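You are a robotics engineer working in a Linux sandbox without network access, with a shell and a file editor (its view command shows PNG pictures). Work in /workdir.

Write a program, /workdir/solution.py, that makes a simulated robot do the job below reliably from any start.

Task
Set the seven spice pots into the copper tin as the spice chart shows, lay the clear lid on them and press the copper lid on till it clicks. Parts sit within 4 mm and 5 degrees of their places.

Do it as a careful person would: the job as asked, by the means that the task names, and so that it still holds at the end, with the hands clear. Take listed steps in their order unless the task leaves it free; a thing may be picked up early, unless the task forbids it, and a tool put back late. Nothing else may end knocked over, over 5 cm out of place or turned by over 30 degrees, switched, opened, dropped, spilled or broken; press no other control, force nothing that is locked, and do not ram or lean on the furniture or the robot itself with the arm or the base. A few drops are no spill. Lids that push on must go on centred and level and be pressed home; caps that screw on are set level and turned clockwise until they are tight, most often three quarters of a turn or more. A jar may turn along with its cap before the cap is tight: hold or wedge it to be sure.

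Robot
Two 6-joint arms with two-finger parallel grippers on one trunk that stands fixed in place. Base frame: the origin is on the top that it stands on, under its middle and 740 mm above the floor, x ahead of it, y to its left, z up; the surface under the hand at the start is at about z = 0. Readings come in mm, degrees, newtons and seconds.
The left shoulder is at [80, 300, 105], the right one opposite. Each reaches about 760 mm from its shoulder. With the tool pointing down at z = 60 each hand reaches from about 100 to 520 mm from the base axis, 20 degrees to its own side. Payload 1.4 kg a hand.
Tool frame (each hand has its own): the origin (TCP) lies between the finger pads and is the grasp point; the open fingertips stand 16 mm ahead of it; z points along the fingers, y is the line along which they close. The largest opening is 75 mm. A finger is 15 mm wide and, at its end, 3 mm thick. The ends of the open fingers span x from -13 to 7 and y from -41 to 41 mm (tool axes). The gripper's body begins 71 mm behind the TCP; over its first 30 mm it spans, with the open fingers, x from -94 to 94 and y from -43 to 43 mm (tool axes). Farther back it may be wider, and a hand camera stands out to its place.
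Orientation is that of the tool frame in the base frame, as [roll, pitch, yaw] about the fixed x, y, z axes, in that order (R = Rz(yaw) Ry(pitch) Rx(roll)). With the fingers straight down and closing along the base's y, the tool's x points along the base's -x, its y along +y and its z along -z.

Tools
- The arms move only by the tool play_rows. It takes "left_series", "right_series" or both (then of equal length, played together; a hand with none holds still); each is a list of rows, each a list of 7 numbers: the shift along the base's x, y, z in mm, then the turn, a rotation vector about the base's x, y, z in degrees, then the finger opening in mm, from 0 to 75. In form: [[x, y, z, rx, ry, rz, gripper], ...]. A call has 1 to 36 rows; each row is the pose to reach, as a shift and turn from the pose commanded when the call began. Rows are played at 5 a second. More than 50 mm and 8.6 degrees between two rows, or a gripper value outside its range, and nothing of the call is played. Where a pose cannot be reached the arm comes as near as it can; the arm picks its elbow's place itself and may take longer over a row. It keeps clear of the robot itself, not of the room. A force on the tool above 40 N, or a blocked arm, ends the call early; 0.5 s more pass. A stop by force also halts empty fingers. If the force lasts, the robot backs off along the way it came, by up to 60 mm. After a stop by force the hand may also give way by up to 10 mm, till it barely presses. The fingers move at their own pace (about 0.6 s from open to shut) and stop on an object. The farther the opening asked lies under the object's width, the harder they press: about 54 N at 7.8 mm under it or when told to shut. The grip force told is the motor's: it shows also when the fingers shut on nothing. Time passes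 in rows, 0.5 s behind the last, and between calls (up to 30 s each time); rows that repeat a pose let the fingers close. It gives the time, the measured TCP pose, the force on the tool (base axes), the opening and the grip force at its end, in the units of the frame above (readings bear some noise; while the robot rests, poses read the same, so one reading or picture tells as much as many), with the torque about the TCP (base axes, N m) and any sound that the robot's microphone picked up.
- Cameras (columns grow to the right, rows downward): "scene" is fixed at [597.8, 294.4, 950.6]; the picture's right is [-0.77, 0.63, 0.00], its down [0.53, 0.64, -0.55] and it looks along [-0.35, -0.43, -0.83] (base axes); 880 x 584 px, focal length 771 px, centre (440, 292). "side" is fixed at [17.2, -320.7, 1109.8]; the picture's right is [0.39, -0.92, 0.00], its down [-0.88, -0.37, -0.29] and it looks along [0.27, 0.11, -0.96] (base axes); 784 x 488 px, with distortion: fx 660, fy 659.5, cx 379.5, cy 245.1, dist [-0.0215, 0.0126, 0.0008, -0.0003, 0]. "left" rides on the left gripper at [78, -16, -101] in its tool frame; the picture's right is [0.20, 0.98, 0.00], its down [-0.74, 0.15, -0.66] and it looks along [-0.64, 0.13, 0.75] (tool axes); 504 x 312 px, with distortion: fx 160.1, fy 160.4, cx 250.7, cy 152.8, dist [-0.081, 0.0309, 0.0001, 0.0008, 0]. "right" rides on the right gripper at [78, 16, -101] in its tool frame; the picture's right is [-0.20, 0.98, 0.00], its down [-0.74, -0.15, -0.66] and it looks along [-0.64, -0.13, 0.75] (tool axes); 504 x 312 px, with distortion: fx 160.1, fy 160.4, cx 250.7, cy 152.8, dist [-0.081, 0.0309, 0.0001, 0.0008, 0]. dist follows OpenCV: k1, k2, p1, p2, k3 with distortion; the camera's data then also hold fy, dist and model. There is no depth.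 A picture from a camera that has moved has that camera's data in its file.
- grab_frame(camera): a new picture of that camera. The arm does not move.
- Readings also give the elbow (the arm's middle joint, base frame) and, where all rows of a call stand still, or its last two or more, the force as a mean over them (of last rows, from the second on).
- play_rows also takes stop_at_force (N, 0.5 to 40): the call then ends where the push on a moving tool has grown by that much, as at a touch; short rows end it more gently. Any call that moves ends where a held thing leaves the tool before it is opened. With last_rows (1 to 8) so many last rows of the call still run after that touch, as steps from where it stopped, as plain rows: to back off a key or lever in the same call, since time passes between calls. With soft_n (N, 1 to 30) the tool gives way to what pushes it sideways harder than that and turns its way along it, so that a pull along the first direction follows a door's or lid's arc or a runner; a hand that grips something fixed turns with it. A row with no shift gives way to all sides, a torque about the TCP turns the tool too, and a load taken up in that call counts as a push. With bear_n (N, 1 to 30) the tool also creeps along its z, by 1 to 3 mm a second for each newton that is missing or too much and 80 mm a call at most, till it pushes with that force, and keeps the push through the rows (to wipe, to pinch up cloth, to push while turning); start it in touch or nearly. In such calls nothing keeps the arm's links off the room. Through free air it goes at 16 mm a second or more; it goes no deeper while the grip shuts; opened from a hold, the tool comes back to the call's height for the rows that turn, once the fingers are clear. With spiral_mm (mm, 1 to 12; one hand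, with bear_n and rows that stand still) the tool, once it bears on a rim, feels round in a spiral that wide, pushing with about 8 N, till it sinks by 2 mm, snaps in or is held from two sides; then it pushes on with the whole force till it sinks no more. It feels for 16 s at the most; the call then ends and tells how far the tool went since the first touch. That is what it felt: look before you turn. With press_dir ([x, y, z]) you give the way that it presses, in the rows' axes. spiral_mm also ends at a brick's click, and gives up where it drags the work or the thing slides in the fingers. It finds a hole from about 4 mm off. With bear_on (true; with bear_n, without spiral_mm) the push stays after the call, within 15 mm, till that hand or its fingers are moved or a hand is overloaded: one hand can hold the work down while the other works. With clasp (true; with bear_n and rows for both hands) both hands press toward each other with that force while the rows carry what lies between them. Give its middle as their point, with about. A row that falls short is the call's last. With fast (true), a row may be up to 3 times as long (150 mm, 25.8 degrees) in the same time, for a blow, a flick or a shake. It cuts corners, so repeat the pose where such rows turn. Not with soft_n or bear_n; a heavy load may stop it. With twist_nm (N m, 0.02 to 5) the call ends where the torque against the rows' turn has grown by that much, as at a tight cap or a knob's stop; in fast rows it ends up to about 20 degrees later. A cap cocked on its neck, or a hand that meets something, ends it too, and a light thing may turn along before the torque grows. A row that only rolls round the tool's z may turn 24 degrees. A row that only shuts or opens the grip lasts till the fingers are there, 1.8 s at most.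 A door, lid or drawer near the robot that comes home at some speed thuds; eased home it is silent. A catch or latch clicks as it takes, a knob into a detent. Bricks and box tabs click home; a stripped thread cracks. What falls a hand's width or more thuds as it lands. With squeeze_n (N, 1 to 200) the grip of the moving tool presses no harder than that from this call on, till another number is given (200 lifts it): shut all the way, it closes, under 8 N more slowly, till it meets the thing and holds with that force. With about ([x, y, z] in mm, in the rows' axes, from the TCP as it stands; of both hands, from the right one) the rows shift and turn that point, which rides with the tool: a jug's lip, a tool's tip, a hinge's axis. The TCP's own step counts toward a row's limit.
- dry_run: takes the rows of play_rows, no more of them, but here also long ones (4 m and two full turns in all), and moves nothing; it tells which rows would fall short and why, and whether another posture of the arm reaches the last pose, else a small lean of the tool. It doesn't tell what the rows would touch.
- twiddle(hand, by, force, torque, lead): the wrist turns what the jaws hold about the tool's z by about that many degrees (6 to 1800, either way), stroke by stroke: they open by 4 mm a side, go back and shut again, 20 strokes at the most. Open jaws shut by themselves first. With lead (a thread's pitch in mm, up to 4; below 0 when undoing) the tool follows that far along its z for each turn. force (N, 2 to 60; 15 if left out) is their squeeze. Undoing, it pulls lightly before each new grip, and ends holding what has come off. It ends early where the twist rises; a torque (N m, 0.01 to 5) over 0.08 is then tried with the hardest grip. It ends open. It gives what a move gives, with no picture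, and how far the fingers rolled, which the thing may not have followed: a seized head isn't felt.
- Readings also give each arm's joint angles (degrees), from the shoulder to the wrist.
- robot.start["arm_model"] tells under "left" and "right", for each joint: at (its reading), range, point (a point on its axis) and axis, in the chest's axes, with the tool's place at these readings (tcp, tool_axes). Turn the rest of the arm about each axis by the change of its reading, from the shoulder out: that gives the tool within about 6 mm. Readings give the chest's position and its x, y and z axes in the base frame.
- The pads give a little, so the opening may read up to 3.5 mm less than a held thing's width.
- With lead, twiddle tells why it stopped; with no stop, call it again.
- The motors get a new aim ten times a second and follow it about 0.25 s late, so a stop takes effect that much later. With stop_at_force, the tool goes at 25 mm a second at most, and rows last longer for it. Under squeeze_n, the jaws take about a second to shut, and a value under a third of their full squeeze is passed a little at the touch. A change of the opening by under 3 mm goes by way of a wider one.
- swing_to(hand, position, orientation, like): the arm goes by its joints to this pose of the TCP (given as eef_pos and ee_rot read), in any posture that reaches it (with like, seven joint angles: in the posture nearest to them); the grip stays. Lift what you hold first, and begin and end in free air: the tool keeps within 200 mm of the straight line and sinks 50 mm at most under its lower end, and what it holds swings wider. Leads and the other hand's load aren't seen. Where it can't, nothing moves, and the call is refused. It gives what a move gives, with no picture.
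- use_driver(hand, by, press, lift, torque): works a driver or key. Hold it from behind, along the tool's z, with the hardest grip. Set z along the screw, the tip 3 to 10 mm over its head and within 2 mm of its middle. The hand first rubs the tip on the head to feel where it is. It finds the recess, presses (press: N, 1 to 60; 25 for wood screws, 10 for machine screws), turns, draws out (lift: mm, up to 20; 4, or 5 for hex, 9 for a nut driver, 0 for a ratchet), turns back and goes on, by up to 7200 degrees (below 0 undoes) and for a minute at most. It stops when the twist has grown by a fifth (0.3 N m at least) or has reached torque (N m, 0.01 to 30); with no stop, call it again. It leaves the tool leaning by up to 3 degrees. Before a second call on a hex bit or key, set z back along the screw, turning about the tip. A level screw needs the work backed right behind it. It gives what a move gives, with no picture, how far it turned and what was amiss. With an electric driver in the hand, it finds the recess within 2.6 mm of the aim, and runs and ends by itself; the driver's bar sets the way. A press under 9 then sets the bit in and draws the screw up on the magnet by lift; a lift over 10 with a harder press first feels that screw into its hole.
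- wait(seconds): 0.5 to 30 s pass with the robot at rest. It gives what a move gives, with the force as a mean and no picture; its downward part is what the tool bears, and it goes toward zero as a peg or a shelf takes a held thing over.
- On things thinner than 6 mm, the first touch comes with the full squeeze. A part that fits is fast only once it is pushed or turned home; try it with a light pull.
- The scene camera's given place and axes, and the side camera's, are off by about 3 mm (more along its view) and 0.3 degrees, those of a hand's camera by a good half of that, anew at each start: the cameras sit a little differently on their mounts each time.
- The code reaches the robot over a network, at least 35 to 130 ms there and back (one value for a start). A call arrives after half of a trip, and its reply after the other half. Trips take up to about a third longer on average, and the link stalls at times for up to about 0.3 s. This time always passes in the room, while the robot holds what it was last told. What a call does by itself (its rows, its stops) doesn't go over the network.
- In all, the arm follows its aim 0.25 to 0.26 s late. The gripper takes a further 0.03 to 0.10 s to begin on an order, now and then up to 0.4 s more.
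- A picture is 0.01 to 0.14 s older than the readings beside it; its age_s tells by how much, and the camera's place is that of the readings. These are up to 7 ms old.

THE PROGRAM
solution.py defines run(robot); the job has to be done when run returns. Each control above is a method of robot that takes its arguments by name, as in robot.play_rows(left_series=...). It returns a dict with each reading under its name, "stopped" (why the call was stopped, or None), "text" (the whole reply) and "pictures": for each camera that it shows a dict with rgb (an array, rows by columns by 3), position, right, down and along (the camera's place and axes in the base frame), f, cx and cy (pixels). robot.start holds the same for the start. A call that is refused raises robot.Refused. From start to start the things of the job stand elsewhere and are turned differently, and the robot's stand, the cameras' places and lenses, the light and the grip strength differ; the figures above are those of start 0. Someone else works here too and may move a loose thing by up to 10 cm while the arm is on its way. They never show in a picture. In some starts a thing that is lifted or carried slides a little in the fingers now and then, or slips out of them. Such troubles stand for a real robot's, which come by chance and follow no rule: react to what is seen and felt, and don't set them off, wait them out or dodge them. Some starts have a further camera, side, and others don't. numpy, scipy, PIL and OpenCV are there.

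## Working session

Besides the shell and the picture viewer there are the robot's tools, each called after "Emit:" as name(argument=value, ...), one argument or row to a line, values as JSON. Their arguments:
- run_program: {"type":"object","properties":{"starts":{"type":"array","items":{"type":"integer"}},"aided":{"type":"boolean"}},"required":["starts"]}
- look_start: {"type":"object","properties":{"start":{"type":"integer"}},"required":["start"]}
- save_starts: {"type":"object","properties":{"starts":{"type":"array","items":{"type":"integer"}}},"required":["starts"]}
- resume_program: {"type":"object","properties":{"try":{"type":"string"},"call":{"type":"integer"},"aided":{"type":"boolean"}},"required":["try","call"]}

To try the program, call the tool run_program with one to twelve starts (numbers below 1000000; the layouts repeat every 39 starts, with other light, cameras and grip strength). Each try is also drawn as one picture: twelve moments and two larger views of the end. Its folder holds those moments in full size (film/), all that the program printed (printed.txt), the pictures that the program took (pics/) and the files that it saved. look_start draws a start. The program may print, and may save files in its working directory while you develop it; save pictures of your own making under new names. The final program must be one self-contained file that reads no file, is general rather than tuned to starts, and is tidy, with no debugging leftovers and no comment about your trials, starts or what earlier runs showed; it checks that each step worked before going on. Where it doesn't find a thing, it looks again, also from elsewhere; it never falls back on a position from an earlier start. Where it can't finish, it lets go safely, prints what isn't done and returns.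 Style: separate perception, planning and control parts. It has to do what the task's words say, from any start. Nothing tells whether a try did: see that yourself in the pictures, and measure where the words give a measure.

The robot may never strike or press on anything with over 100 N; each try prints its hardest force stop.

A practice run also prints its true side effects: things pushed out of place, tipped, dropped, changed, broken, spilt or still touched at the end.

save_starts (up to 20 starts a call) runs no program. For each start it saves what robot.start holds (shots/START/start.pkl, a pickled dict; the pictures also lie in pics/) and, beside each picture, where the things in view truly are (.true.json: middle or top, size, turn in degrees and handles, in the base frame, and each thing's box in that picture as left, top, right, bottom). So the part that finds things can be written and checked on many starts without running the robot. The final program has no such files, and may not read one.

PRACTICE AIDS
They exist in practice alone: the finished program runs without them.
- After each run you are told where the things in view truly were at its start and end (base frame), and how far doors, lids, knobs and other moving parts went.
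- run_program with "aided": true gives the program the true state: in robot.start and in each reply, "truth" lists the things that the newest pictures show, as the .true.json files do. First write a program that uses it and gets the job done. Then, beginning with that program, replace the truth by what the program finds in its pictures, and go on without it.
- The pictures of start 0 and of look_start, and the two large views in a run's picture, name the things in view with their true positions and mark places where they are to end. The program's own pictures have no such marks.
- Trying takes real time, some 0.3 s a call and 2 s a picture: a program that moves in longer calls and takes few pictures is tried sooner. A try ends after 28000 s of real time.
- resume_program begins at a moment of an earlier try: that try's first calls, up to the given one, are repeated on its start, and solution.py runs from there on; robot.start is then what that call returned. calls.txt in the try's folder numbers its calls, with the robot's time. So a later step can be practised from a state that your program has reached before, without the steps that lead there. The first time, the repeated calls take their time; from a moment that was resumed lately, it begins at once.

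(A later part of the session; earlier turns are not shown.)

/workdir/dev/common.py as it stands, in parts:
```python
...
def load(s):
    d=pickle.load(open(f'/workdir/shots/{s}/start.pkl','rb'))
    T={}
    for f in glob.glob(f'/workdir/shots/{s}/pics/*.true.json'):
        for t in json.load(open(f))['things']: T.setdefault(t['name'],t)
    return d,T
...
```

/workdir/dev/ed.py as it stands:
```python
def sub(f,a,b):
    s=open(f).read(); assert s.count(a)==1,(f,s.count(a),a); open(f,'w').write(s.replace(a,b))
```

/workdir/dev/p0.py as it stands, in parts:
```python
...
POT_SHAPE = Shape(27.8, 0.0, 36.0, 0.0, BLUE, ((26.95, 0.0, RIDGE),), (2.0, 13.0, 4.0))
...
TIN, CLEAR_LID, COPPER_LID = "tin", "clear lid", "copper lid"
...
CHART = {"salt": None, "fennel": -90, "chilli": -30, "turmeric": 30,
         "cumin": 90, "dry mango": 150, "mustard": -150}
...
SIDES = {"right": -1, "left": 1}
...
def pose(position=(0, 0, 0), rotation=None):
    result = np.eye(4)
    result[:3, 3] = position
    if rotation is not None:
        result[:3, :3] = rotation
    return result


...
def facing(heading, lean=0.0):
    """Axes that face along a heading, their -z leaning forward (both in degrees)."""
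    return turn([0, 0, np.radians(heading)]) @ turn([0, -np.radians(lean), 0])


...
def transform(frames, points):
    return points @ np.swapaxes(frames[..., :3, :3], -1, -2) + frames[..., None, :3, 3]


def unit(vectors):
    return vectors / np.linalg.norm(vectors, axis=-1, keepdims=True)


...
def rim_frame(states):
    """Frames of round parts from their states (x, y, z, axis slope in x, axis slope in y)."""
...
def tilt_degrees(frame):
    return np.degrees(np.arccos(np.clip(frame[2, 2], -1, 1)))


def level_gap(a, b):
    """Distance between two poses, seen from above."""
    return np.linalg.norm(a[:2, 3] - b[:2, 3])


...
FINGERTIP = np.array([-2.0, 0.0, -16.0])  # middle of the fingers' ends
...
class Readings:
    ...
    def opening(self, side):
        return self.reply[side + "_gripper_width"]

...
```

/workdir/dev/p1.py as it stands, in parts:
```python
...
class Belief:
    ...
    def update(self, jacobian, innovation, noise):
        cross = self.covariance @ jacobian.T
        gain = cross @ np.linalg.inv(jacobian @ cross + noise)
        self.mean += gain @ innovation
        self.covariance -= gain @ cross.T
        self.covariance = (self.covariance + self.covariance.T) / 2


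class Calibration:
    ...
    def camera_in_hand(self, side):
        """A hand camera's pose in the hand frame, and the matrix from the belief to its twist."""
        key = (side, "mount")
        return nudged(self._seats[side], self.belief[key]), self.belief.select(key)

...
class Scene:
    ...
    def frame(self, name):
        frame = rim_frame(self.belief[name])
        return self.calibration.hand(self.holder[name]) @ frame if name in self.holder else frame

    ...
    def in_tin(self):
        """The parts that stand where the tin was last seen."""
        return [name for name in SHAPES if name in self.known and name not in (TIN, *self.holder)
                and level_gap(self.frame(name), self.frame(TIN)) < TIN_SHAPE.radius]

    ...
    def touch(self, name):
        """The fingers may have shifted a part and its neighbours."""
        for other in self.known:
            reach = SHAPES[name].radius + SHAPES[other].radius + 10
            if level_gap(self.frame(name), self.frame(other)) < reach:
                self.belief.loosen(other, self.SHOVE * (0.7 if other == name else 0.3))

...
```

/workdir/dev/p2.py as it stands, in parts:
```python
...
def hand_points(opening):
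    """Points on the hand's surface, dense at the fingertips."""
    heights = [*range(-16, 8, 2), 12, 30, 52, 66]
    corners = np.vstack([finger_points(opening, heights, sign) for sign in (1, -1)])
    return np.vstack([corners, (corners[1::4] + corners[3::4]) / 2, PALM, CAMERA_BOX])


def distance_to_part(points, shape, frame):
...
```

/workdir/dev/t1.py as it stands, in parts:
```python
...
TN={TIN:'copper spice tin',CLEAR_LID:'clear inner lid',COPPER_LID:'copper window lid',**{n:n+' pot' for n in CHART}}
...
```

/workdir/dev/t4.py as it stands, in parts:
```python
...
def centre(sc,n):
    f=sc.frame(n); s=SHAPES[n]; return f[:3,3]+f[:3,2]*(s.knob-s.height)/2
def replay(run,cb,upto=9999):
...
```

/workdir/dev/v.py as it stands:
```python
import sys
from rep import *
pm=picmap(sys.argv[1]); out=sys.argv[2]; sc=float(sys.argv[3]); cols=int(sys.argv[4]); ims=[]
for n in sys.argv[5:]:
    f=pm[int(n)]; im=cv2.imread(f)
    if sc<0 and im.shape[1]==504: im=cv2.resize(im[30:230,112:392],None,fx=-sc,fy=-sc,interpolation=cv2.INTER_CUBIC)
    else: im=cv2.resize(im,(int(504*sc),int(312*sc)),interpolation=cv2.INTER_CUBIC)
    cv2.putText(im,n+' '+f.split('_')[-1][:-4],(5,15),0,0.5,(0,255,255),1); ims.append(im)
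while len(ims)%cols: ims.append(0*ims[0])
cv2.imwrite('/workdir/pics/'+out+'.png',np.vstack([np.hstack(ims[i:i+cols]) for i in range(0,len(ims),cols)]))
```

```bash
cd /workdir/dev; cat tt.py; cat rep.py | head -40; python3 tt.py 25_37 236 262; sed -n '/^  238 /,/^  258 /p' ../runs/025_start37/log.txt | cut -c1-230; python3 tt.py 25_0 254 280; python3 tt.py 25_6 261 283; python3 tt.py 25_2 285 306
```

```text
# truth timeline: tt.py RUN a b
import sys,pickle,numpy as np
from rep import *
start,log=pickle.load(open(rundir(sys.argv[1])+'/log.pkl','rb')); a,b=map(int,sys.argv[2:4]); T={}
for i,(k,kw,o) in enumerate(log,1):
    ch=[]
    for t in o.get('truth',[]):
        if 'pot' in t['name'] or 'tin' in t['name']:
            c=np.array(t['centre'])
            if t['name'] in T and np.abs(c-T[t['name']]).max()>0: ch.append(f"{t['name'][:4]}{(c-T[t['name']]).astype(int)}")
            T[t['name']]=c
    if a<=i<=b: print(i,k[:4],len(o.get('truth',[])),*ch)
import glob,pickle,cv2,numpy as np
def rundir(n): a=str(n).split("_"); return glob.glob(f"/workdir/runs/{int(a[0]):03d}_start"+(a[1] if len(a)>1 else "*"))[0]
def picmap(n):
    d=rundir(n); calls=[int(l.split()[0]) for l in open(d+'/calls.txt') if 'grab_frame' in l]
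    pics=sorted((f for f in glob.glob(d+'/pics/*.png') if '/000_' not in f),key=lambda f:int(f.split('/')[-1].split('_')[0]))
    return dict(zip(calls,pics))
def loadrun(n):
    start,log=pickle.load(open(rundir(n)+'/log.pkl','rb')); pm=picmap(n)
    for i,(k,kw,o) in enumerate(log):
        if k=='grab_frame': o['pictures'][kw['camera']]['rgb']=cv2.imread(pm[i+1])[...,::-1]
    return start,log
236 play 13 must[ 1 -1 11]
237 play 13 must[-1  1 49]
238 grab 13
239 play 13 must[  4 146   5]
240 grab 13
241 dry_ 13
242 play 13 must[ 2  1 -7]
243 grab 13
244 play 13 must[ 0  1 -9]
245 grab 13 must[ 1  0 -1]
246 play 13 must[  0   1 -17]
247 grab 13
248 play 13 must[-1 -1 -1]
249 play 13 must[  0   0 -16]
250 grab 13
251 play 13 must[ 0 -1 -5]
252 play 13 copp[ 0 -3  0] salt[ 3 -3  1] turm[ 4 -9  0] chil[-1 -5  1] fenn[-2 -3  0] must[ 0 -1 -5] dry [2 3 0] cumi[ 0 -3  0]
253 play 13 salt[ 0  1 -1] turm[-1  1  0] chil[ 0  0 -1]
254 play 13
255 grab 13
256 play 13
257 grab 13
258 play 13
259 play 13
260 grab 13
261 play 13
262 play 13 dry [ 0 -1  0]
  238 look right cop,mus  held [-4.1 -0.1 -5.4 -1.5  0.1] off [  -7.1 -147.1   56.6] tilt 1.6 ERR [-1.6  0.3  0.6] ttilt 0
STANCE mustard head -24 up 6 tip 0 gaps [ 0.7 -2.5] tip [  1.8   0.1 -10.6]
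  239 t277.5 r n10 [ 10.9 157.8   4.7   2.4   0.8  65.7   0. ] [172.7, -230.7, 116.3] F [1.5, -0.5, -1.8] w 53.6 
  240 look right cum,dry,mus,sal,tin,tur  held [-4.1 -0.2 -5.9 -1.   0.1] off [-1.9 -1.8 61.6] tilt 1.0 ERR [-0.6  0.   0.6] ttilt 2
  242 t278.9 r n3 [ 1.5  1.4 -7.4  0.2 -0.9  0.1  0. ] stop16.0 [174.8, -229.1, 109.8] F [1.8, 0.9, 0.7] w 53.6 
  243 look right cum,dry,mus,tin,tur  held [-4.1 -0.3 -6.1 -0.7  0.1] off [ 0.2 -0.6 54.6] tilt 0.3 ERR [-0.3  0.3  0.6] ttilt 1
  244 t280.3 r n3 [-0.5  0.3 -9.6 -0.1 -0.2 -0.2  0. ] stop16.0 [174.9, -229.2, 100.0] F [1.9, 0.4, 0.1] w 53.6 
  245 look right cum,dry,mus,tin,tur  held [-4.  -0.3 -6.2 -0.6  0.1] off [-0.  -0.4 44.7] tilt 0.4 ERR [-1.5 -0.4  0.7] ttilt 1
  246 t282.1 r n5 [ -0.6   0.2 -18.7  -0.4  -0.1  -0.1   0. ] stop16.0 [174.9, -227.8, 82.4] F [0.4, 0.3, 1.2] w 53.6 
  247 look right cum,dry,fen,mus,sal,tin,tur  held [-4.  -0.3 -6.3 -0.5 -0. ] off [ 0.2  0.9 27. ] tilt 0.5 ERR [-1.2 -0.   0. ] ttilt 1
  248 t283.3 r n2 [-0.6 -0.9 -0.9 -0.4  0.1 -0.1  0. ] [173.6, -228.6, 81.3] F [1.5, 0.0, -0.3] w 53.6 
  249 t284.9 r n5 [  0.6  -0.3 -16.    0.1   0.1   0.1   0. ] stop16.0 [173.6, -228.6, 65.3] F [0.2, -0.8, 0.3] w 53.6 
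  250 look right cum,dry,fen,mus,sal,tin,tur  held [-4.  -0.3 -6.3 -0.5 -0. ] off [-1.   0.2  9.8] tilt 0.2 ERR [-1.3  0.1 -0.2] ttilt 1
  251 t286.3 r n3 [ 0.5 -0.5 -4.9  0.   0.2  0.2  0. ] stop16.0 [174.0, -229.8, 60.4] F [0.0, -0.3, 0.5] w 53.6 
  252 t287.4 r n2 [ 0.   0.   0.   0.   0.   0.  63.6] [174.7, -227.8, 60.8] F [1.7, 0.6, 3.3] w 63.3 
  253 t289.2 r n6 [ 0.1 -0.  22.  -0.  -0.   0.  63.6] [174.7, -228.8, 81.4] F [0.9, 0.3, -1.3] w 63.6 
  254 t290.4 r n3 [ 0.1 -0.  20.  -0.  -0.   0.  75. ] [174.9, -229.0, 101.1] F [-0.5, 0.0, -0.4] w 74.7 
  255 look right chi,cum,dry,fen,mus,sal,tin 
LETGO mustard sal[ 1.6  0.4 -0.4] fen[-1.6  0.2 -0.5] chi[-0.  -0.2 -0.8] tur[ 0.3  1.6 -0.8] cum[ 1.1  0.4 -0.6] dry[ 0.3  3.5 -0.5] mus[-0.5  0.2 -0.4] tin [ 222.6 -204.2   56.4]
  256 t292.1 r n4 [ 3.4 96.9  4.  -1.5 -4.9 10.8  0. ] [177.4, -133.0, 106.5] F [-0.4, -1.2, -1.1] w 0.0 
  257 look right chi,cle,cum,dry,fen,mus,sal,tin 
  258 t293.2 r n2 [ 1.5  1.  -1.2  0.1 -0.4  0.6  0. ] [179.1, -131.2, 105.3] F [1.6, 0.8, -0.7] w 0.0 
254 grab 13
255 play 13 must[ 36 105   3]
256 play 13 must[ 10 103   0]
257 grab 13
258 dry_ 13
259 play 13 must[ 2 -2 -9]
260 grab 13
261 play 13 must[0 1 0]
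262 play 13 must[-2 -1 -8]
263 grab 13
264 play 13 must[  0   0 -19]
265 grab 13
266 play 13
267 play 13 must[  1   0 -15]
268 grab 13
269 play 13 must[ 0 -1 -4] dry [ 0 -1  1]
270 play 13 copp[0 1 0] chil[1 0 0] fenn[ 4 -1  0] must[ 0  0 -5] dry [ 1  5 -1]
271 play 13
272 play 13
273 grab 13
274 play 13
275 grab 13
276 play 13
277 play 13
278 play 13
279 play 13
280 grab 13
261 grab 13
262 play 13 must[  36 -148    1]
263 grab 13
264 dry_ 13
265 play 13 must[ 4  6 -4]
266 grab 13
267 play 13 must[ 0  0 -9]
268 grab 13
269 play 13 must[  0   1 -20]
270 grab 13 must[ 0  0 -1]
271 play 13 must[-1 -1  0]
272 play 13
273 play 13 must[  2   0 -15]
274 grab 13
275 play 13 fenn[1 0 0] must[ 0 -1 -1]
276 play 13
277 play 13 must[-1  0 -4]
278 play 13 fenn[2 0 0] must[ 0  0 -3] dry [-1  4  0]
279 play 13
280 play 13
281 grab 13
282 play 13
283 grab 13
285 grab 14
286 play 13 must[-245  188    6]
287 grab 13
288 dry_ 13
289 play 13 must[  0  -2 -10]
290 grab 13
291 play 13 must[0 1 0]
292 play 13 must[ 1  0 -9]
293 grab 13
294 play 13 must[ -1   0 -19]
295 grab 13
296 play 13 must[  1   1 -14]
297 grab 13
298 play 13 must[-1 -1 -7]
299 play 13 fenn[ 2 -2  0] must[ 0  0 -2] dry [0 2 0]
300 play 13
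301 play 13
302 grab 13
303 play 13
304 grab 13
305 play 13
306 play 13
```

```bash
cd /workdir/dev; grep -l twiddle e*.py; grep -c squeeze e*.py | tr '\n' ' '; cat > t13.py <<'EOF'
# displacement of neighbours at each release
import sys,glob,re,pickle,numpy as np
for d in sorted(glob.glob(f'/workdir/runs/{int(sys.argv[1]):03d}_*')):
    start,log=pickle.load(open(d+'/log.pkl','rb')); st={}; last=0
    for l in open(d+'/log.txt'):
        m=re.match(r'  (\d+) ',l)
        if m: last=int(m[1])
        if l.startswith('STANCE'): st[last]=l.strip()[7:]
    T={};cur=''
    for i,(k,kw,o) in enumerate(log,1):
        ch=[]
        for t in o.get('truth',[]):
            if 'pot' in t['name'] or 'tin' in t['name']:
                c=np.array(t['centre'])
                if t['name'] in T and np.abs(c-T[t['name']]).max()>0: ch.append(f"{t['name'][:3]}{(c-T[t['name']]).astype(int)}")
                T[t['name']]=c
        cur=st.get(i,cur)
        if k=='play_rows':
            r=np.array(list(kw.values())[0])
            if len(r)==2 and not r[:,:6].any() and abs(r[0,6]-63.6)<.1 and (float(re.search(r'gaps \[(.*?)\]',cur)[1].split()[1])<float(sys.argv[2]) or len(ch)>1):
                print(d.split('start')[-1],i,re.sub(' +',' ',cur.replace('tip 0 ','')),*ch)
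EOF
python3 t13.py 25 3.5; cat e6.py | head -50
```

```text
e6.py
e1.py:0 e2.py:0 e3.py:0 e4.py:0 e5.py:0 e6.py:0 e7.py:0 e8.py:0 ed.py:0 ev.py:0 0 113 chilli head -18 up 2 gaps [5.3 2. ] tip [ 1.6 -0.1 -10.3] cop[ 0 -1  0] fen[1 0 0]
0 143 turmeric head 42 up 0 gaps [3.9 2.5] tip [-0.3 -0. -9.9]
0 227 dry mango head -12 up 0 gaps [4.8 3.2] tip [ 0.2 -0.2 -9. ] dry[ 0  0 -1]
0 270 mustard head 30 up 4 gaps [ 0.6 -1.2] tip [ -3.8 -0.2 -10.7] cop[0 1 0] chi[1 0 0] fen[ 4 -1  0] mus[ 0  0 -5] dry[ 1  5 -1]
11 104 chilli head -12 up 0 gaps [5. 3.1] tip [ 0.3 -0. -10.5]
11 130 turmeric head 48 up 2 gaps [4.2 3. ] tip [ -2.5 0. -11.7] tur[ 0  0 -3]
11 259 mustard head -48 up 6 tip 16 gaps [2.4 2.8] tip [ -7.7 0.1 -11.7] cop[3 5 0] sal[2 3 0] tur[2 3 0] chi[2 3 0] fen[1 4 0] mus[  5  -5 -17] dry[3 5 0] cum[3 4 0]
11 286 mustard head 30 up 2 gaps [4.7 2.1] tip [-3.1 0. -9.2] fen[1 0 0] mus[ 0  0 -1]
2 92 fennel head 108 up 0 gaps [7.7 3.3] tip [ 0.6 -0.2 -9.9] fen[ 0  0 -1]
2 122 chilli head -12 up 2 gaps [5.1 3. ] tip [ -2.4 -0.1 -10.2] chi[-1  0 -1]
2 163 turmeric head -132 up 2 gaps [4.3 3.4] tip [ 0.8 -0.2 -10. ] tur[ 0  0 -1]
2 271 dry mango head -12 up 0 gaps [6.3 2.8] tip [ 0.1 0. -9.2]
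2 299 mustard head 30 up 4 gaps [ 2.5 -0.2] tip [ -3.4 -0.2 -10.1] fen[ 2 -2  0] mus[ 0  0 -2] dry[0 2 0]
27 125 chilli head -18 up 0 gaps [5.2 2.9] tip [ 0.4 -0.1 -9.7]
27 183 turmeric head 48 up 2 gaps [3.8 3.3] tip [ -1.3 -0.1 -10.8] tur[ 0  0 -1]
27 263 dry mango head -12 up 0 gaps [5.5 2.9] tip [-0.2 -0.1 -8.9] dry[ 0 -1 -2]
27 291 mustard head 30 up 0 gaps [3.8 0.7] tip [ -3.6 -0.1 -10.1] fen[1 0 0] mus[0 1 0]
3 129 chilli head -18 up 2 gaps [3.9 2.5] tip [-0.5 -0. -9.9]
3 193 cumin head 102 up 0 gaps [5.5 2.6] tip [ -2.2 -0.1 -10.8] cum[ 0  0 -1]
3 238 dry mango head -18 up 2 gaps [4.9 3.1] tip [-0.2 0.2 -9.5] dry[ 0  0 -1] cum[1 0 0]
32 117 chilli head -18 up 0 gaps [5.9 2.7] tip [ 2.8 -0. -7.4]
32 165 turmeric head -132 up 0 gaps [3.6 2.9] tip [-0. 0.2 -9.9] tur[ 0  0 -1]
32 216 cumin head 96 up 0 gaps [5.5 3. ] tip [ 0.5 -0. -10.4] cum[ 0 -1 -2]
32 273 dry mango head -18 up 0 gaps [4.2 2.9] tip [-1.5 0. -9. ] dry[-1 -1 -2]
32 299 mustard head 30 up 2 gaps [4.7 1.7] tip [-3.4 0. -8.9]
33 127 chilli head -12 up 0 gaps [6.4 2.7] tip [-0.7 0.1 -7.3]
33 155 turmeric head -132 up 0 gaps [4.2 3.1] tip [ 0.1 0. -9.8] tur[ 0  0 -1] chi[-1  0  0]
33 210 cumin head 102 up 0 gaps [4.8 2.5] tip [-3.3 -0.2 -9.6] cum[ 0  0 -1]
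33 316 mustard head 30 up 0 gaps [4. 1.] tip [-3.6 -0. -9. ] fen[ 1 -1  0]
37 105 chilli head -18 up 0 gaps [5.1 2.1] tip [ 1.1 -0.2 -9.7]
37 133 turmeric head 48 up 0 gaps [6.3 2.5] tip [ 1. -0.1 -8. ]
37 161 cumin head -66 up 0 gaps [5.3 3.4] tip [ -1.1 -0.1 -11. ]
37 252 mustard head -24 up 6 gaps [ 0.7 -2.5] tip [ 1.8 0.1 -10.6] cop[ 0 -3  0] sal[ 3 -3  1] tur[ 4 -9  0] chi[-1 -5  1] fen[-2 -3  0] mus[ 0 -1 -5] dry[2 3 0] cum[ 0 -3  0]
4 136 chilli head -12 up 0 gaps [5.3 2.2] tip [-1.8 0. -9.9]
4 163 turmeric head -132 up 2 gaps [4.1 3.3] tip [ 0.9 0.2 -10.2] tur[ 0  0 -1]
4 250 dry mango head -12 up 0 gaps [5.6 3.3] tip [ 0.7 0.1 -9.9] dry[0 1 0]
4 302 mustard head 30 up 2 gaps [5.3 2.5] tip [-3.9 0. -9.9]
6 110 chilli head -18 up 0 gaps [4.5 2.3] tip [ 0.5 0.1 -11.5]
6 140 turmeric head 48 up 0 gaps [4.8 3.2] tip [-2.4 -0.1 -8.5]
6 217 dry mango head -12 up 0 gaps [4.8 3. ] tip [ 0.6 0. -9.5]
6 278 mustard head 24 up 4 gaps [3.4 0.7] tip [ -3.9 0.2 -11.1] fen[2 0 0] mus[ 0  0 -3] dry[-1  4  0]

def _probe(j):
    j.survey(); sc=j.scene; arm=j.use('right'); f=sc.frame('cumin'); R=facing(88,0)
    h=pose(f[:3,3]-[0,0,11]-R@FINGERTIP,R)
    j.go_empty(arm,raised(h,55)); j.sees('cumin','right')
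    f=sc.frame('cumin'); h=pose(f[:3,3]-[0,0,11]-R@FINGERTIP,R)
    arm.move(raised(h,20)); arm.align(raised(h,20),FINGERTIP,1.5); arm.move(h,5); arm.align(h,FINGERTIP,1.2)
    arm.set_opening(0)
    X=lambda n:np.array(j.robot.truth[n+' pot']['centre'])
    def slide(d): arm.move(nudged(arm.hand(),np.r_[-d,0,0,0,0,0]),2)
    slide(28)
    def go(rows,**k):
        rows=[[0,0,0,0,0,0,r] if np.isscalar(r) else [0,0,r[0],0,0,0,r[1]] for r in rows]
        t=sc.readings.reply['clock']
        if k.get('tw'): o=j.robot.twiddle(hand='right',by=6); print(o['text'][:200])
        else: o=j.robot.play_rows(right_series=rows,**k)
        sc.readings.reply=o; arm.opening=rows[-1][-1]
        return round(o['clock']-t,1),o['right_gripper_width'],o['right_gripper_force']
    z=arm.hand()[2,3]
    def slide(d):
        h=nudged(arm.hand(),np.r_[-d,(X('mustard')-X('cumin'))[1],0,0,0,0]); h[2,3]=z; arm.move(h,2)
    z+=1.5
    for back,g,w in ((0,0,59.5),(6,0,59.5),(7,0,59.5),(9,0,59.5),(6,50,59.5),(7,52,59.5),(6,53,59.5),(7,50,57.5),(0,53,58.5)):
        a=go([g,g]); slide(15); c0=X('cumin')-X('mustard'); slide(-back); m=X('mustard'); c=X('cumin')
        b=go([w]); print(back,g,w,a,b,c0,c-m,X('mustard')-m,X('cumin')-c)
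    arm.move(raised(arm.hand(),50))
Job.carry_out=_probe
```

```bash
cd /workdir/dev; cat > t14.py <<'EOF'
from t3 import *
import glob,re
D=[]
for d in sum((sorted(glob.glob(f'/workdir/runs/{int(a):03d}_*')) for a in sys.argv[1:]),[]):
    start,log=pickle.load(open(d+'/log.pkl','rb')); st={}; hd={}; last=0
    for l in open(d+'/log.txt'):
        m=re.match(r'  (\d+) ',l)
        if m: last=int(m[1])
        if l.startswith('STANCE'): st[last]=re.match(r'STANCE (.*) head (\S+)',l).groups()
        m=re.search(r'held \[(.*?)\]',l)
        if m: hd[last]=np.array(m[1].split(),float)/[1,1,1,57,57]
    T={};cur=None;h=None
    for i,(k,kw,o) in enumerate(log,1):
        T0=dict(T); T.update({t['name']:np.array(t['centre']) for t in o.get('truth',[])}); cur=st.get(i,cur); h=hd.get(i,h)
        if k=='play_rows':
            r=np.array(list(kw.values())[0])
            if len(r)==2 and not r[:,:6].any() and abs(r[0,6]-63.6)<.1:
                n=cur[0]; c=T0[TN[n]]
                if np.linalg.norm(c-T0[TN[TIN]])>70: continue
                hand=pose(c+[0,0,18],facing(float(cur[1])))@np.linalg.inv(rim_frame(h))
                for m in CHART:
                    if m!=n and np.linalg.norm(T0[TN[m]]-c)<66: D.append((d[-2:]+n[:3]+m[:3],np.linalg.inv(pose(T0[TN[m]]+[0,0,18]))@hand,np.linalg.norm((T[TN[m]]-T0[TN[m]])[:2])))
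def gaps(front,th,W,low=0):
    global FINGER_SECTIONS
    FINGER_SECTIONS=np.array([(-16,front,th),(-10,max(front,8.7),max(th,3.6)),(12,28,7.5),(52,70,26),(66,94,26)],float)
    P=hand_points(W)-[0,0,low]; return np.array([distance_to_part(transform(h,P),POT_SHAPE,np.eye(4)).min() for _,h,_ in D])
y=np.array([d[2] for d in D]); R=[]
for f in (3.5,6,8,10,13):
  for W in (69,71,73,75):
    for low in (0,1.5,3):
        g=gaps(f,3,W,low); R.append((round(float(np.sqrt(((np.maximum(-g,0)-y)**2).sum())),1),f,W,low))
print(sorted(R)[:12]); g0=gaps(3.5,2.5,69); g=gaps(sorted(R)[0][1],3,*sorted(R)[0][2:])
for d,a,b in zip(D,g0,g):
    if d[2]>1.2 or b<0.3: print(d[0],'lean',round(tilt_degrees(d[1])),'tipz',round(transform(d[1],FINGERTIP[None])[0,2],1),round(a,1),round(b,1),'moved',round(d[2],1))
EOF
OMP_NUM_THREADS=1 timeout 200 python3 t14.py 25
```

```text
[(6.8, 3.5, 71, 3), (6.8, 6, 71, 3), (6.8, 8, 71, 3), (6.8, 10, 71, 3), (6.8, 13, 71, 3), (7.0, 3.5, 69, 3), (7.0, 3.5, 75, 1.5), (7.0, 6, 69, 3), (7.0, 6, 75, 1.5), (7.0, 8, 69, 3), (7.0, 8, 75, 1.5), (7.0, 10, 69, 3)]
t0musfen lean 0 tipz -5.0 -0.3 -1.7 moved 4.1
t0musdry lean 0 tipz -6.0 -1.1 -3.3 moved 5.1
11musfen lean 28 tipz -8.1 0.7 -1.0 moved 1.0
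11musdry lean 28 tipz -8.1 2.2 -0.1 moved 0.0
t2turchi lean 9 tipz -9.5 2.0 0.1 moved 0.0
t2musfen lean 9 tipz -7.5 0.0 -1.8 moved 2.8
t2musdry lean 9 tipz -7.5 -0.4 -2.7 moved 2.0
27musfen lean 28 tipz -10.2 0.1 -2.1 moved 1.0
27musdry lean 28 tipz -10.2 1.5 -0.2 moved 0.0
t3drycum lean 11 tipz -8.6 1.3 -0.2 moved 1.0
32musfen lean 28 tipz -9.6 2.5 0.2 moved 0.0
32musdry lean 28 tipz -9.6 -0.6 -2.3 moved 0.0
33musfen lean 28 tipz -8.9 0.0 -1.7 moved 1.4
33musdry lean 28 tipz -8.9 0.5 -1.1 moved 0.0
37mussal lean 1 tipz -4.7 -0.8 -1.8 moved 4.2
37musfen lean 1 tipz -4.7 21.2 20.1 moved 3.6
37musdry lean 1 tipz -4.7 -1.7 -2.4 moved 3.6
t4musfen lean 28 tipz -10.0 1.6 -0.1 moved 0.0
t6musfen lean 10 tipz -7.4 0.0 -0.8 moved 2.0
t6musdry lean 10 tipz -7.4 -0.6 -2.1 moved 4.1
```

```bash
cd /workdir/dev; sed -i 's/    global FINGER_SECTIONS/    import t1/; s/^    FINGER_SECTIONS=/    t1.FINGER_SECTIONS=/' t14.py; sed -i "s/if m!=n and np/if m!=n and d[-2:]+n[:3]+m[:3]!='37musfen' and np/" t14.py; OMP_NUM_THREADS=1 timeout 200 python3 t14.py 25
```

```text
[(5.8, 3.5, 71, 3), (6.0, 3.5, 69, 3), (6.0, 3.5, 75, 1.5), (6.1, 3.5, 73, 3), (6.1, 6, 73, 1.5), (6.2, 6, 71, 1.5), (6.3, 3.5, 75, 3), (6.3, 6, 69, 3), (6.3, 6, 71, 3), (6.3, 6, 75, 1.5), (6.5, 3.5, 73, 1.5), (6.5, 6, 75, 0)]
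t0musfen lean 0 tipz -5.0 -0.3 -1.7 moved 4.1
t0musdry lean 0 tipz -6.0 -1.1 -3.2 moved 5.1
11musfen lean 28 tipz -8.1 0.7 -1.1 moved 1.0
11musdry lean 28 tipz -8.1 2.2 -0.2 moved 0.0
t2turchi lean 9 tipz -9.5 2.0 0.1 moved 0.0
t2musfen lean 9 tipz -7.5 0.0 -1.8 moved 2.8
t2musdry lean 9 tipz -7.5 -0.4 -2.7 moved 2.0
27musfen lean 28 tipz -10.2 0.1 -2.1 moved 1.0
27musdry lean 28 tipz -10.2 1.5 -0.2 moved 0.0
t3drycum lean 11 tipz -8.6 1.3 -0.1 moved 1.0
32musfen lean 28 tipz -9.6 2.6 0.2 moved 0.0
32musdry lean 28 tipz -9.6 -0.6 -2.3 moved 0.0
33musfen lean 28 tipz -8.9 0.1 -1.7 moved 1.4
33musdry lean 28 tipz -8.9 0.6 -1.2 moved 0.0
37mussal lean 1 tipz -4.7 -0.8 -1.8 moved 4.2
37musdry lean 1 tipz -4.7 -1.7 -2.5 moved 3.6
t4musfen lean 28 tipz -10.0 1.6 -0.1 moved 0.0
t6musfen lean 10 tipz -7.4 0.1 -0.8 moved 2.0
t6musdry lean 10 tipz -7.4 -0.6 -2.1 moved 4.1
```

```bash
cd /workdir/dev; cat t4.py t8.py
```

```text
# event replay of a run through the current Scene
import sys,types,time
from rep import *
import os
exec(open(os.environ.get('P0','p0.py')).read().replace('(27.1,','(%s,'%os.environ.get('POTR','27.1')).replace('(89.7,','(%s,'%os.environ.get('TINR','89.7'))+open(os.environ.get('P1','p1.py')).read())
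np.set_printoptions(precision=1,suppress=True,linewidth=200)
TN={TIN:'copper spice tin',CLEAR_LID:'clear inner lid',COPPER_LID:'copper window lid',**{n:n+' pot' for n in CHART}}
def centre(sc,n):
    f=sc.frame(n); s=SHAPES[n]; return f[:3,3]+f[:3,2]*(s.knob-s.height)/2
def replay(run,cb,upto=9999):
    d,log=loadrun(run); rd=Readings(d); sc=Scene(types.SimpleNamespace(start=d),rd,{s:Kinematics(d,s) for s in SIDES})
    T={t['name']:t for t in d.get('truth',[])}
    for c in sc.fixed_cameras: sc.study(c,d['pictures'][c])
    shut={'left':False,'right':False}
    for i,(k,kw,o) in enumerate(log[:upto]):
        T.update({t['name']:t for t in o.get('truth',[])})
        if k=='play_rows':
            h='left' if 'left_series' in kw else 'right'; g=kw[h+'_series'][-1][6]; held=[n for n in sc.holder if sc.holder[n]==h]
            if g>0 and held:
                sc.detach(held[0])
                if held[0]==CLEAR_LID and CLEAR_LID in sc.in_tin(): sc.covered|=set(CHART)
            rd.reply=o
            if g==0 and held and rd.opening(h)<10: sc.forget(held[0])
            if g==0 and not shut[h] and rd.opening(h)>10 and sc.known-{TIN}:
                n=min(sc.known-{TIN},key=lambda n:level_gap(sc.frame(n),sc.calibration.hand(h)))
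                if level_gap(sc.frame(n),sc.calibration.hand(h))<25: sc.attach(n,h)
                else: print('no part at grasp',i+1)
            shut[h]=g==0
        elif k=='grab_frame':
            c=kw['camera']; seen=sc.study(c,o['pictures'][c]); cb(i+1,c,sc,seen,T,o['pictures'][c])
    return sc
if __name__=='__main__':
    out=[]
    for run in sys.argv[2:]:
        def cb(i,c,sc,seen,T,pic):
            if c not in SIDES or i<24 or TIN not in sc.known: return
            v=View(pic); sc._hide_gripper(c,v); cam=sc.calibration.camera(c,v)[0]
            for n in CHART:
                t=T.get(TN[n])
                if n in sc.covered or not t or t['tilt']>0: continue
                if n in sc.holder:
                    if t['tilt']>0: continue
                    st=rim_state(sc.frame(n)); bl=[]
                else:
                    st=np.r_[np.array(t['centre'])-T[TN[TIN]]['centre']+centre(sc,TIN),0,0]
                    if n in sc.known and np.abs(st-sc.belief[n])[:2].max()<8: st=sc.belief[n]
                    bl=sc.parts(but=[n])
                st[2]=t['centre'][2]+18; st[3:]=0
                f=RimFinder(v,cam,n,bl)
                if f.pixel_size(st)<1.4 and f.in_view(st)>0.7: out.append((run,i,n,n in sc.holder,st,cam,[([k for k in SHAPES if SHAPES[k] is s][0],fr) for s,fr in bl],v.free.astype(np.uint8),pic))
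        replay(run,cb)
    pickle.dump(out,open(sys.argv[1],'wb')); print(len(out))
from t4 import *
for run in sys.argv[1:]:
    E={'salt':[],'rest':[]}; S={'salt':[],'rest':[]}; ev=[]; K=[set()]; ns=[0,0]
    def cb(i,c,sc,seen,T,pic):
        ev.extend(f'-{n[:3]}@{i}' for n in K[0]-sc.known); K[0]=set(sc.known)
        if c not in SIDES or TIN not in sc.known or i<24: return
        for n in CHART:
            if n in sc.known and TN[n] in T and (n in seen or n in sc.holder):
                e=centre(sc,n)-centre(sc,TIN)-np.subtract(T[TN[n]]['centre'],T[TN[TIN]]['centre'])
                if np.linalg.norm(centre(sc,n)[:2]-centre(sc,TIN)[:2])<80: (E if n in sc.holder else S)['salt' if n=='salt' else 'rest'].append(np.r_[np.hypot(*e[:2]),e[2],tilt_degrees(sc.frame(n))-T[TN[n]]['tilt']])
    sc=replay(run,cb)
    print(run,*[f'\n  {t} {k} n{len(v)} rms {np.sqrt(np.square(v).mean(0))} max {np.abs(v).max(0)} mz {np.mean(v,0)[1]:.1f}' for t,X in(('held',E),('stand',S)) for k,v in X.items() if v],ev)
```

```bash
cd /workdir/dev; python3 - <<'EOF'
from ed import sub
sub('t4.py',""".replace('(27.1,','(%s,'%os.environ.get('POTR','27.1')).replace('(89.7,','(%s,'%os.environ.get('TINR','89.7'))+""",""".replace(*os.environ.get('R1','a=a').split('=')).replace(*os.environ.get('R2','a=a').split('='))+""")
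sub('t4.py',"            shut[h]=g==0\n","""            shut[h]=g==0
            if g==0 and rd.opening(h)<5 and 'stop_at_force' in kw and np.abs(kw[h+'_series'][-1][2])<5 and sc.calibration.hand(h)[2,3]<68 and sc.in_tin():
                hd=sc.calibration.hand(h); tp=pose(transform(hd,FINGERTIP[None])[0]+8*unit(np.array(kw[h+'_series'][-1][:3])))
                sc.touch(min(sc.in_tin(),key=lambda n:level_gap(sc.frame(n),tp)))
""")
EOF
cat > t8.py <<'EOF'
from t4 import *
G={}; ev=[]
for run in sys.argv[1:]:
    K=[set()]
    def cb(i,c,sc,seen,T,pic):
        ev.extend(f'{run}-{n[:3]}@{i}' for n in K[0]-sc.known); K[0]=set(sc.known)
        if c not in SIDES or TIN not in seen or i<24: return
        hd=sc.calibration.hand(c); cam=hd@sc.calibration.camera_in_hand(c)[0]; v=unit((sc.frame(TIN)-cam)[:2,3]); over=level_gap(hd,sc.frame(TIN))<100
        for n in CHART:
            if n in sc.known and TN[n] in T and (n in seen or n in sc.holder):
                e=centre(sc,n)-centre(sc,TIN)-np.subtract(T[TN[n]]['centre'],T[TN[TIN]]['centre'])
                if np.linalg.norm(centre(sc,n)[:2]-centre(sc,TIN)[:2])<80 and np.abs(e).max()<9: G.setdefault(('held' if n in sc.holder else 'over' if over else 'far ')+(' salt' if n=='salt' else ' rest'),[]).append(np.r_[e,e[:2]@v])
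    sc=replay(run,cb)
np.set_printoptions(precision=2)
print(os.environ.get('R1'),os.environ.get('R2'),os.environ.get('P1'),*[f'\n  {k} n{len(v)} rms {np.sqrt(np.square(v)[:,:2].sum(1).mean()):.2f} p99 {np.percentile(np.linalg.norm(np.array(v)[:,:2],axis=1),99):.1f} mean xyz,view {np.mean(v,0)}' for k,v in sorted(G.items())],'\n',ev)
EOF
export OMP_NUM_THREADS=1; R="25_0 25_11 25_33"
( (timeout 400 python3 t8.py $R; R1="(26.95, 0.0=(27.0, 1.6" timeout 400 python3 t8.py $R) > /tmp/a1.txt 2>&1 & (R1="(26.95, 0.0=(26.95, 0.8" timeout 400 python3 t8.py $R;  R1="(26.95, 0.0=(27.15, 1.0" timeout 400 python3 t8.py $R) > /tmp/a2.txt 2>&1 & )
```

```text
(no output)
```

```bash
cd /workdir/dev; sed -n '/^  300 /,/^  345 /p' ../runs/025_start27/log.txt | grep -v ' t[0-9]' | cut -c1-210;  sed -n '/^  376 /,/^  392 /p' ../runs/025_start27/log.txt | grep -v ' t[0-9]' | cut -c1-210; python3 v.py 25_27 a 1 3 309 310 320 335 385 386
```

```text
Traceback (most recent call last):
  File "/workdir/dev/v.py", line 5, in <module>
    f=pm[int(n)]; im=cv2.imread(f)
      ~~^^^^^^^^
KeyError: 320
```

```bash
cd /workdir/dev; awk '($1>=303 && $1<=345) || ($1>=380 && $1<=395)' ../runs/025_start27/log.txt | grep look | cut -c1-200;  python3 v.py 25_27 a 1 3 309 310 321 335 385 386
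```

```text
  307 look left cle  held [ -3.5   0.  -19.7  21.2  -0.1] off [-44.1 375.1  25.7] tilt 0.5 ERR [0.9 1.1 1.2] ttilt 0
  309 look left cle  held [ -3.5   0.  -19.7  21.2  -0.1] off [ 0.7 -0.8 29.9] tilt 0.2 ERR [-0.2 -0.8  3.4] ttilt 1
  310 look left cle LOST {'tin'}  held [ -3.5   0.  -19.7  21.3  -0.1] off [ 0.7 -0.8 29.9] tilt 0.3 ERR [-0.2 -0.8  3.4] ttilt 1
  311 look left cle  held [ -3.4  -0.  -19.7  21.3  -0.1] off [ 0.7 -0.8 29.9] tilt 0.3 ERR [-0.2 -0.8  3.4] ttilt 1
  312 look scene cop  held [ -3.4  -0.  -19.7  21.3  -0.1] off [ 0.7 -0.8 29.9] tilt 0.3 ERR [-0.2 -0.8  3.4] ttilt 1
  313 look side cop,tin NEW tin [403.2 -66.5  56.    0.   -0. ]  held [ -3.4  -0.  -19.7  21.3  -0.1] off [ 1.  -0.7 30. ] tilt 0.3 ERR [ 0.  -0.7  3.5] ttilt 1
  316 look left cle  held [ -3.4   0.  -19.6  21.4  -0.1] off [-1.2  1.1 11. ] tilt 0.3 ERR [-0.2 -1.   3.5] ttilt 1
  321 look left cle LOST {'tin'}  held [ -3.4   0.  -19.7  21.4  -0.1] off [ 0.8 -0.7  3.1] tilt 0.4 ERR [ 0.8 -0.7  2.6] ttilt 0
  323 look left cle  held [ -3.5   0.  -19.7  21.5  -0.1] off [ 0.4 -0.2 33.5] tilt 0.4 ERR [ 0.4 -0.2  2. ] ttilt 0
  325 look left cle  held [ -3.5   0.  -19.7  21.5  -0.1] off [-0.2 -0.5 30.2] tilt 0.3 ERR [-1.2 -1.5  2.7] ttilt 1
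  326 look left cle  held [ -3.5   0.  -19.7  21.5  -0.1] off [-0.2 -0.5 30.2] tilt 0.3 ERR [-1.2 -1.5  2.7] ttilt 1
  327 look left cle  held [ -3.5   0.  -19.7  21.5  -0.1] off [-0.2 -0.5 30.2] tilt 0.3 ERR [-1.2 -1.5  2.7] ttilt 1
  328 look scene cop  held [ -3.5   0.  -19.7  21.5  -0.1] off [-0.2 -0.5 30.2] tilt 0.3 ERR [-1.2 -1.5  2.7] ttilt 1
  329 look side cop,tin NEW tin [403.2 -66.7  56.    0.    0. ]  held [ -3.5   0.  -19.7  21.5  -0.1] off [-0.2 -0.3 30.2] tilt 0.3 ERR [-1.2 -1.4  2.7] ttilt 1
  332 look left cle  held [ -3.5   0.  -19.6  21.5  -0.1] off [-1.9  1.1  8.9] tilt 1.0 ERR [-0.9 -1.   3.4] ttilt 1
  335 look left cle LOST {'tin'}  held [ -3.4   0.  -19.7  21.6  -0.1] off [0.  0.6 4.2] tilt 0.2 ERR [ 0.  -0.5  2.7] ttilt 0
  337 look left cle  held [ -3.5   0.  -19.7  21.6  -0.1] off [ 1.2 -0.1 35.8] tilt 0.5 ERR [ 0.2 -0.1  2.3] ttilt 0
  339 look left cle  held [ -3.5   0.  -19.7  21.6  -0.1] off [ 0.   0.2 30. ] tilt 0.1 ERR [ 0.  -0.8  2.5] ttilt 0
  340 look left cle  held [ -3.5   0.  -19.7  21.6  -0.1] off [ 0.   0.2 30. ] tilt 0.1 ERR [ 0.  -0.8  2.5] ttilt 0
  341 look left cle  held [ -3.5   0.  -19.7  21.6  -0.1] off [ 0.   0.2 30. ] tilt 0.1 ERR [ 0.  -0.8  2.5] ttilt 0
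  342 look scene cop  held [ -3.5   0.  -19.7  21.6  -0.1] off [ 0.   0.2 30. ] tilt 0.1 ERR [ 0.  -0.8  2.5] ttilt 0
  343 look side cop  held [ -3.5   0.  -19.7  21.6  -0.1] off [ 0.   0.2 30. ] tilt 0.1 ERR [ 0.  -0.8  2.5] ttilt 0
  345 look left cle  held [ -3.6   0.  -19.7  21.5  -0.1] off [-57.2 184.5  23.9] tilt 0.5 ERR [ 0.8 -0.5  1.4] ttilt 1
  381 look left cle  held [ -6.1   0.1 -28.   20.7  -0.4] off [0.2 0.4 2.2] tilt 0.3 ERR [1.2 1.4 1.7] ttilt 0
  386 look left  LOST {'tin'} 
  387 look left  
  389 look left  
  390 look scene cop,tin NEW tin [404.3 -65.3  56.    0.    0. ] 
  393 look right cop Traceback (most recent call last):
  File "/workdir/dev/v.py", line 5, in <module>
    f=pm[int(n)]; im=cv2.imread(f)
      ~~^^^^^^^^
KeyError: 385
```

```bash
cd /workdir/dev; awk '($1>=366 && $1<=418)' ../runs/025_start27/log.txt | grep look | cut -c1-40 | tr '\n' ';';  python3 v.py 25_27 a 1.4 2 309 321 386 389
```

```text
  366 look left cle ;  373 look left cle,tin  held [ -6.1   0;  375 look left cle,tin  held [ -6.1   0;  378 look left cle  held [ -6.1   0.1 -;  381 look left cle  held [ -6.1   0.1 -;  386 look left  LOST {'tin'} ;  387 look left  ;  389 look left  ;  390 look scene cop,tin NEW tin [404.3 ;  393 look right cop ;  396 look right cop ;  401 look right cop  held [ -2.5  -0.  ;  403 look right cop  held [ -2.4  -0.2 ;  404 look right cop,tin  held [ -2.3  -;  407 look right cop  held [ -2.3  -0.2 ;  415 look right cop ;
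```

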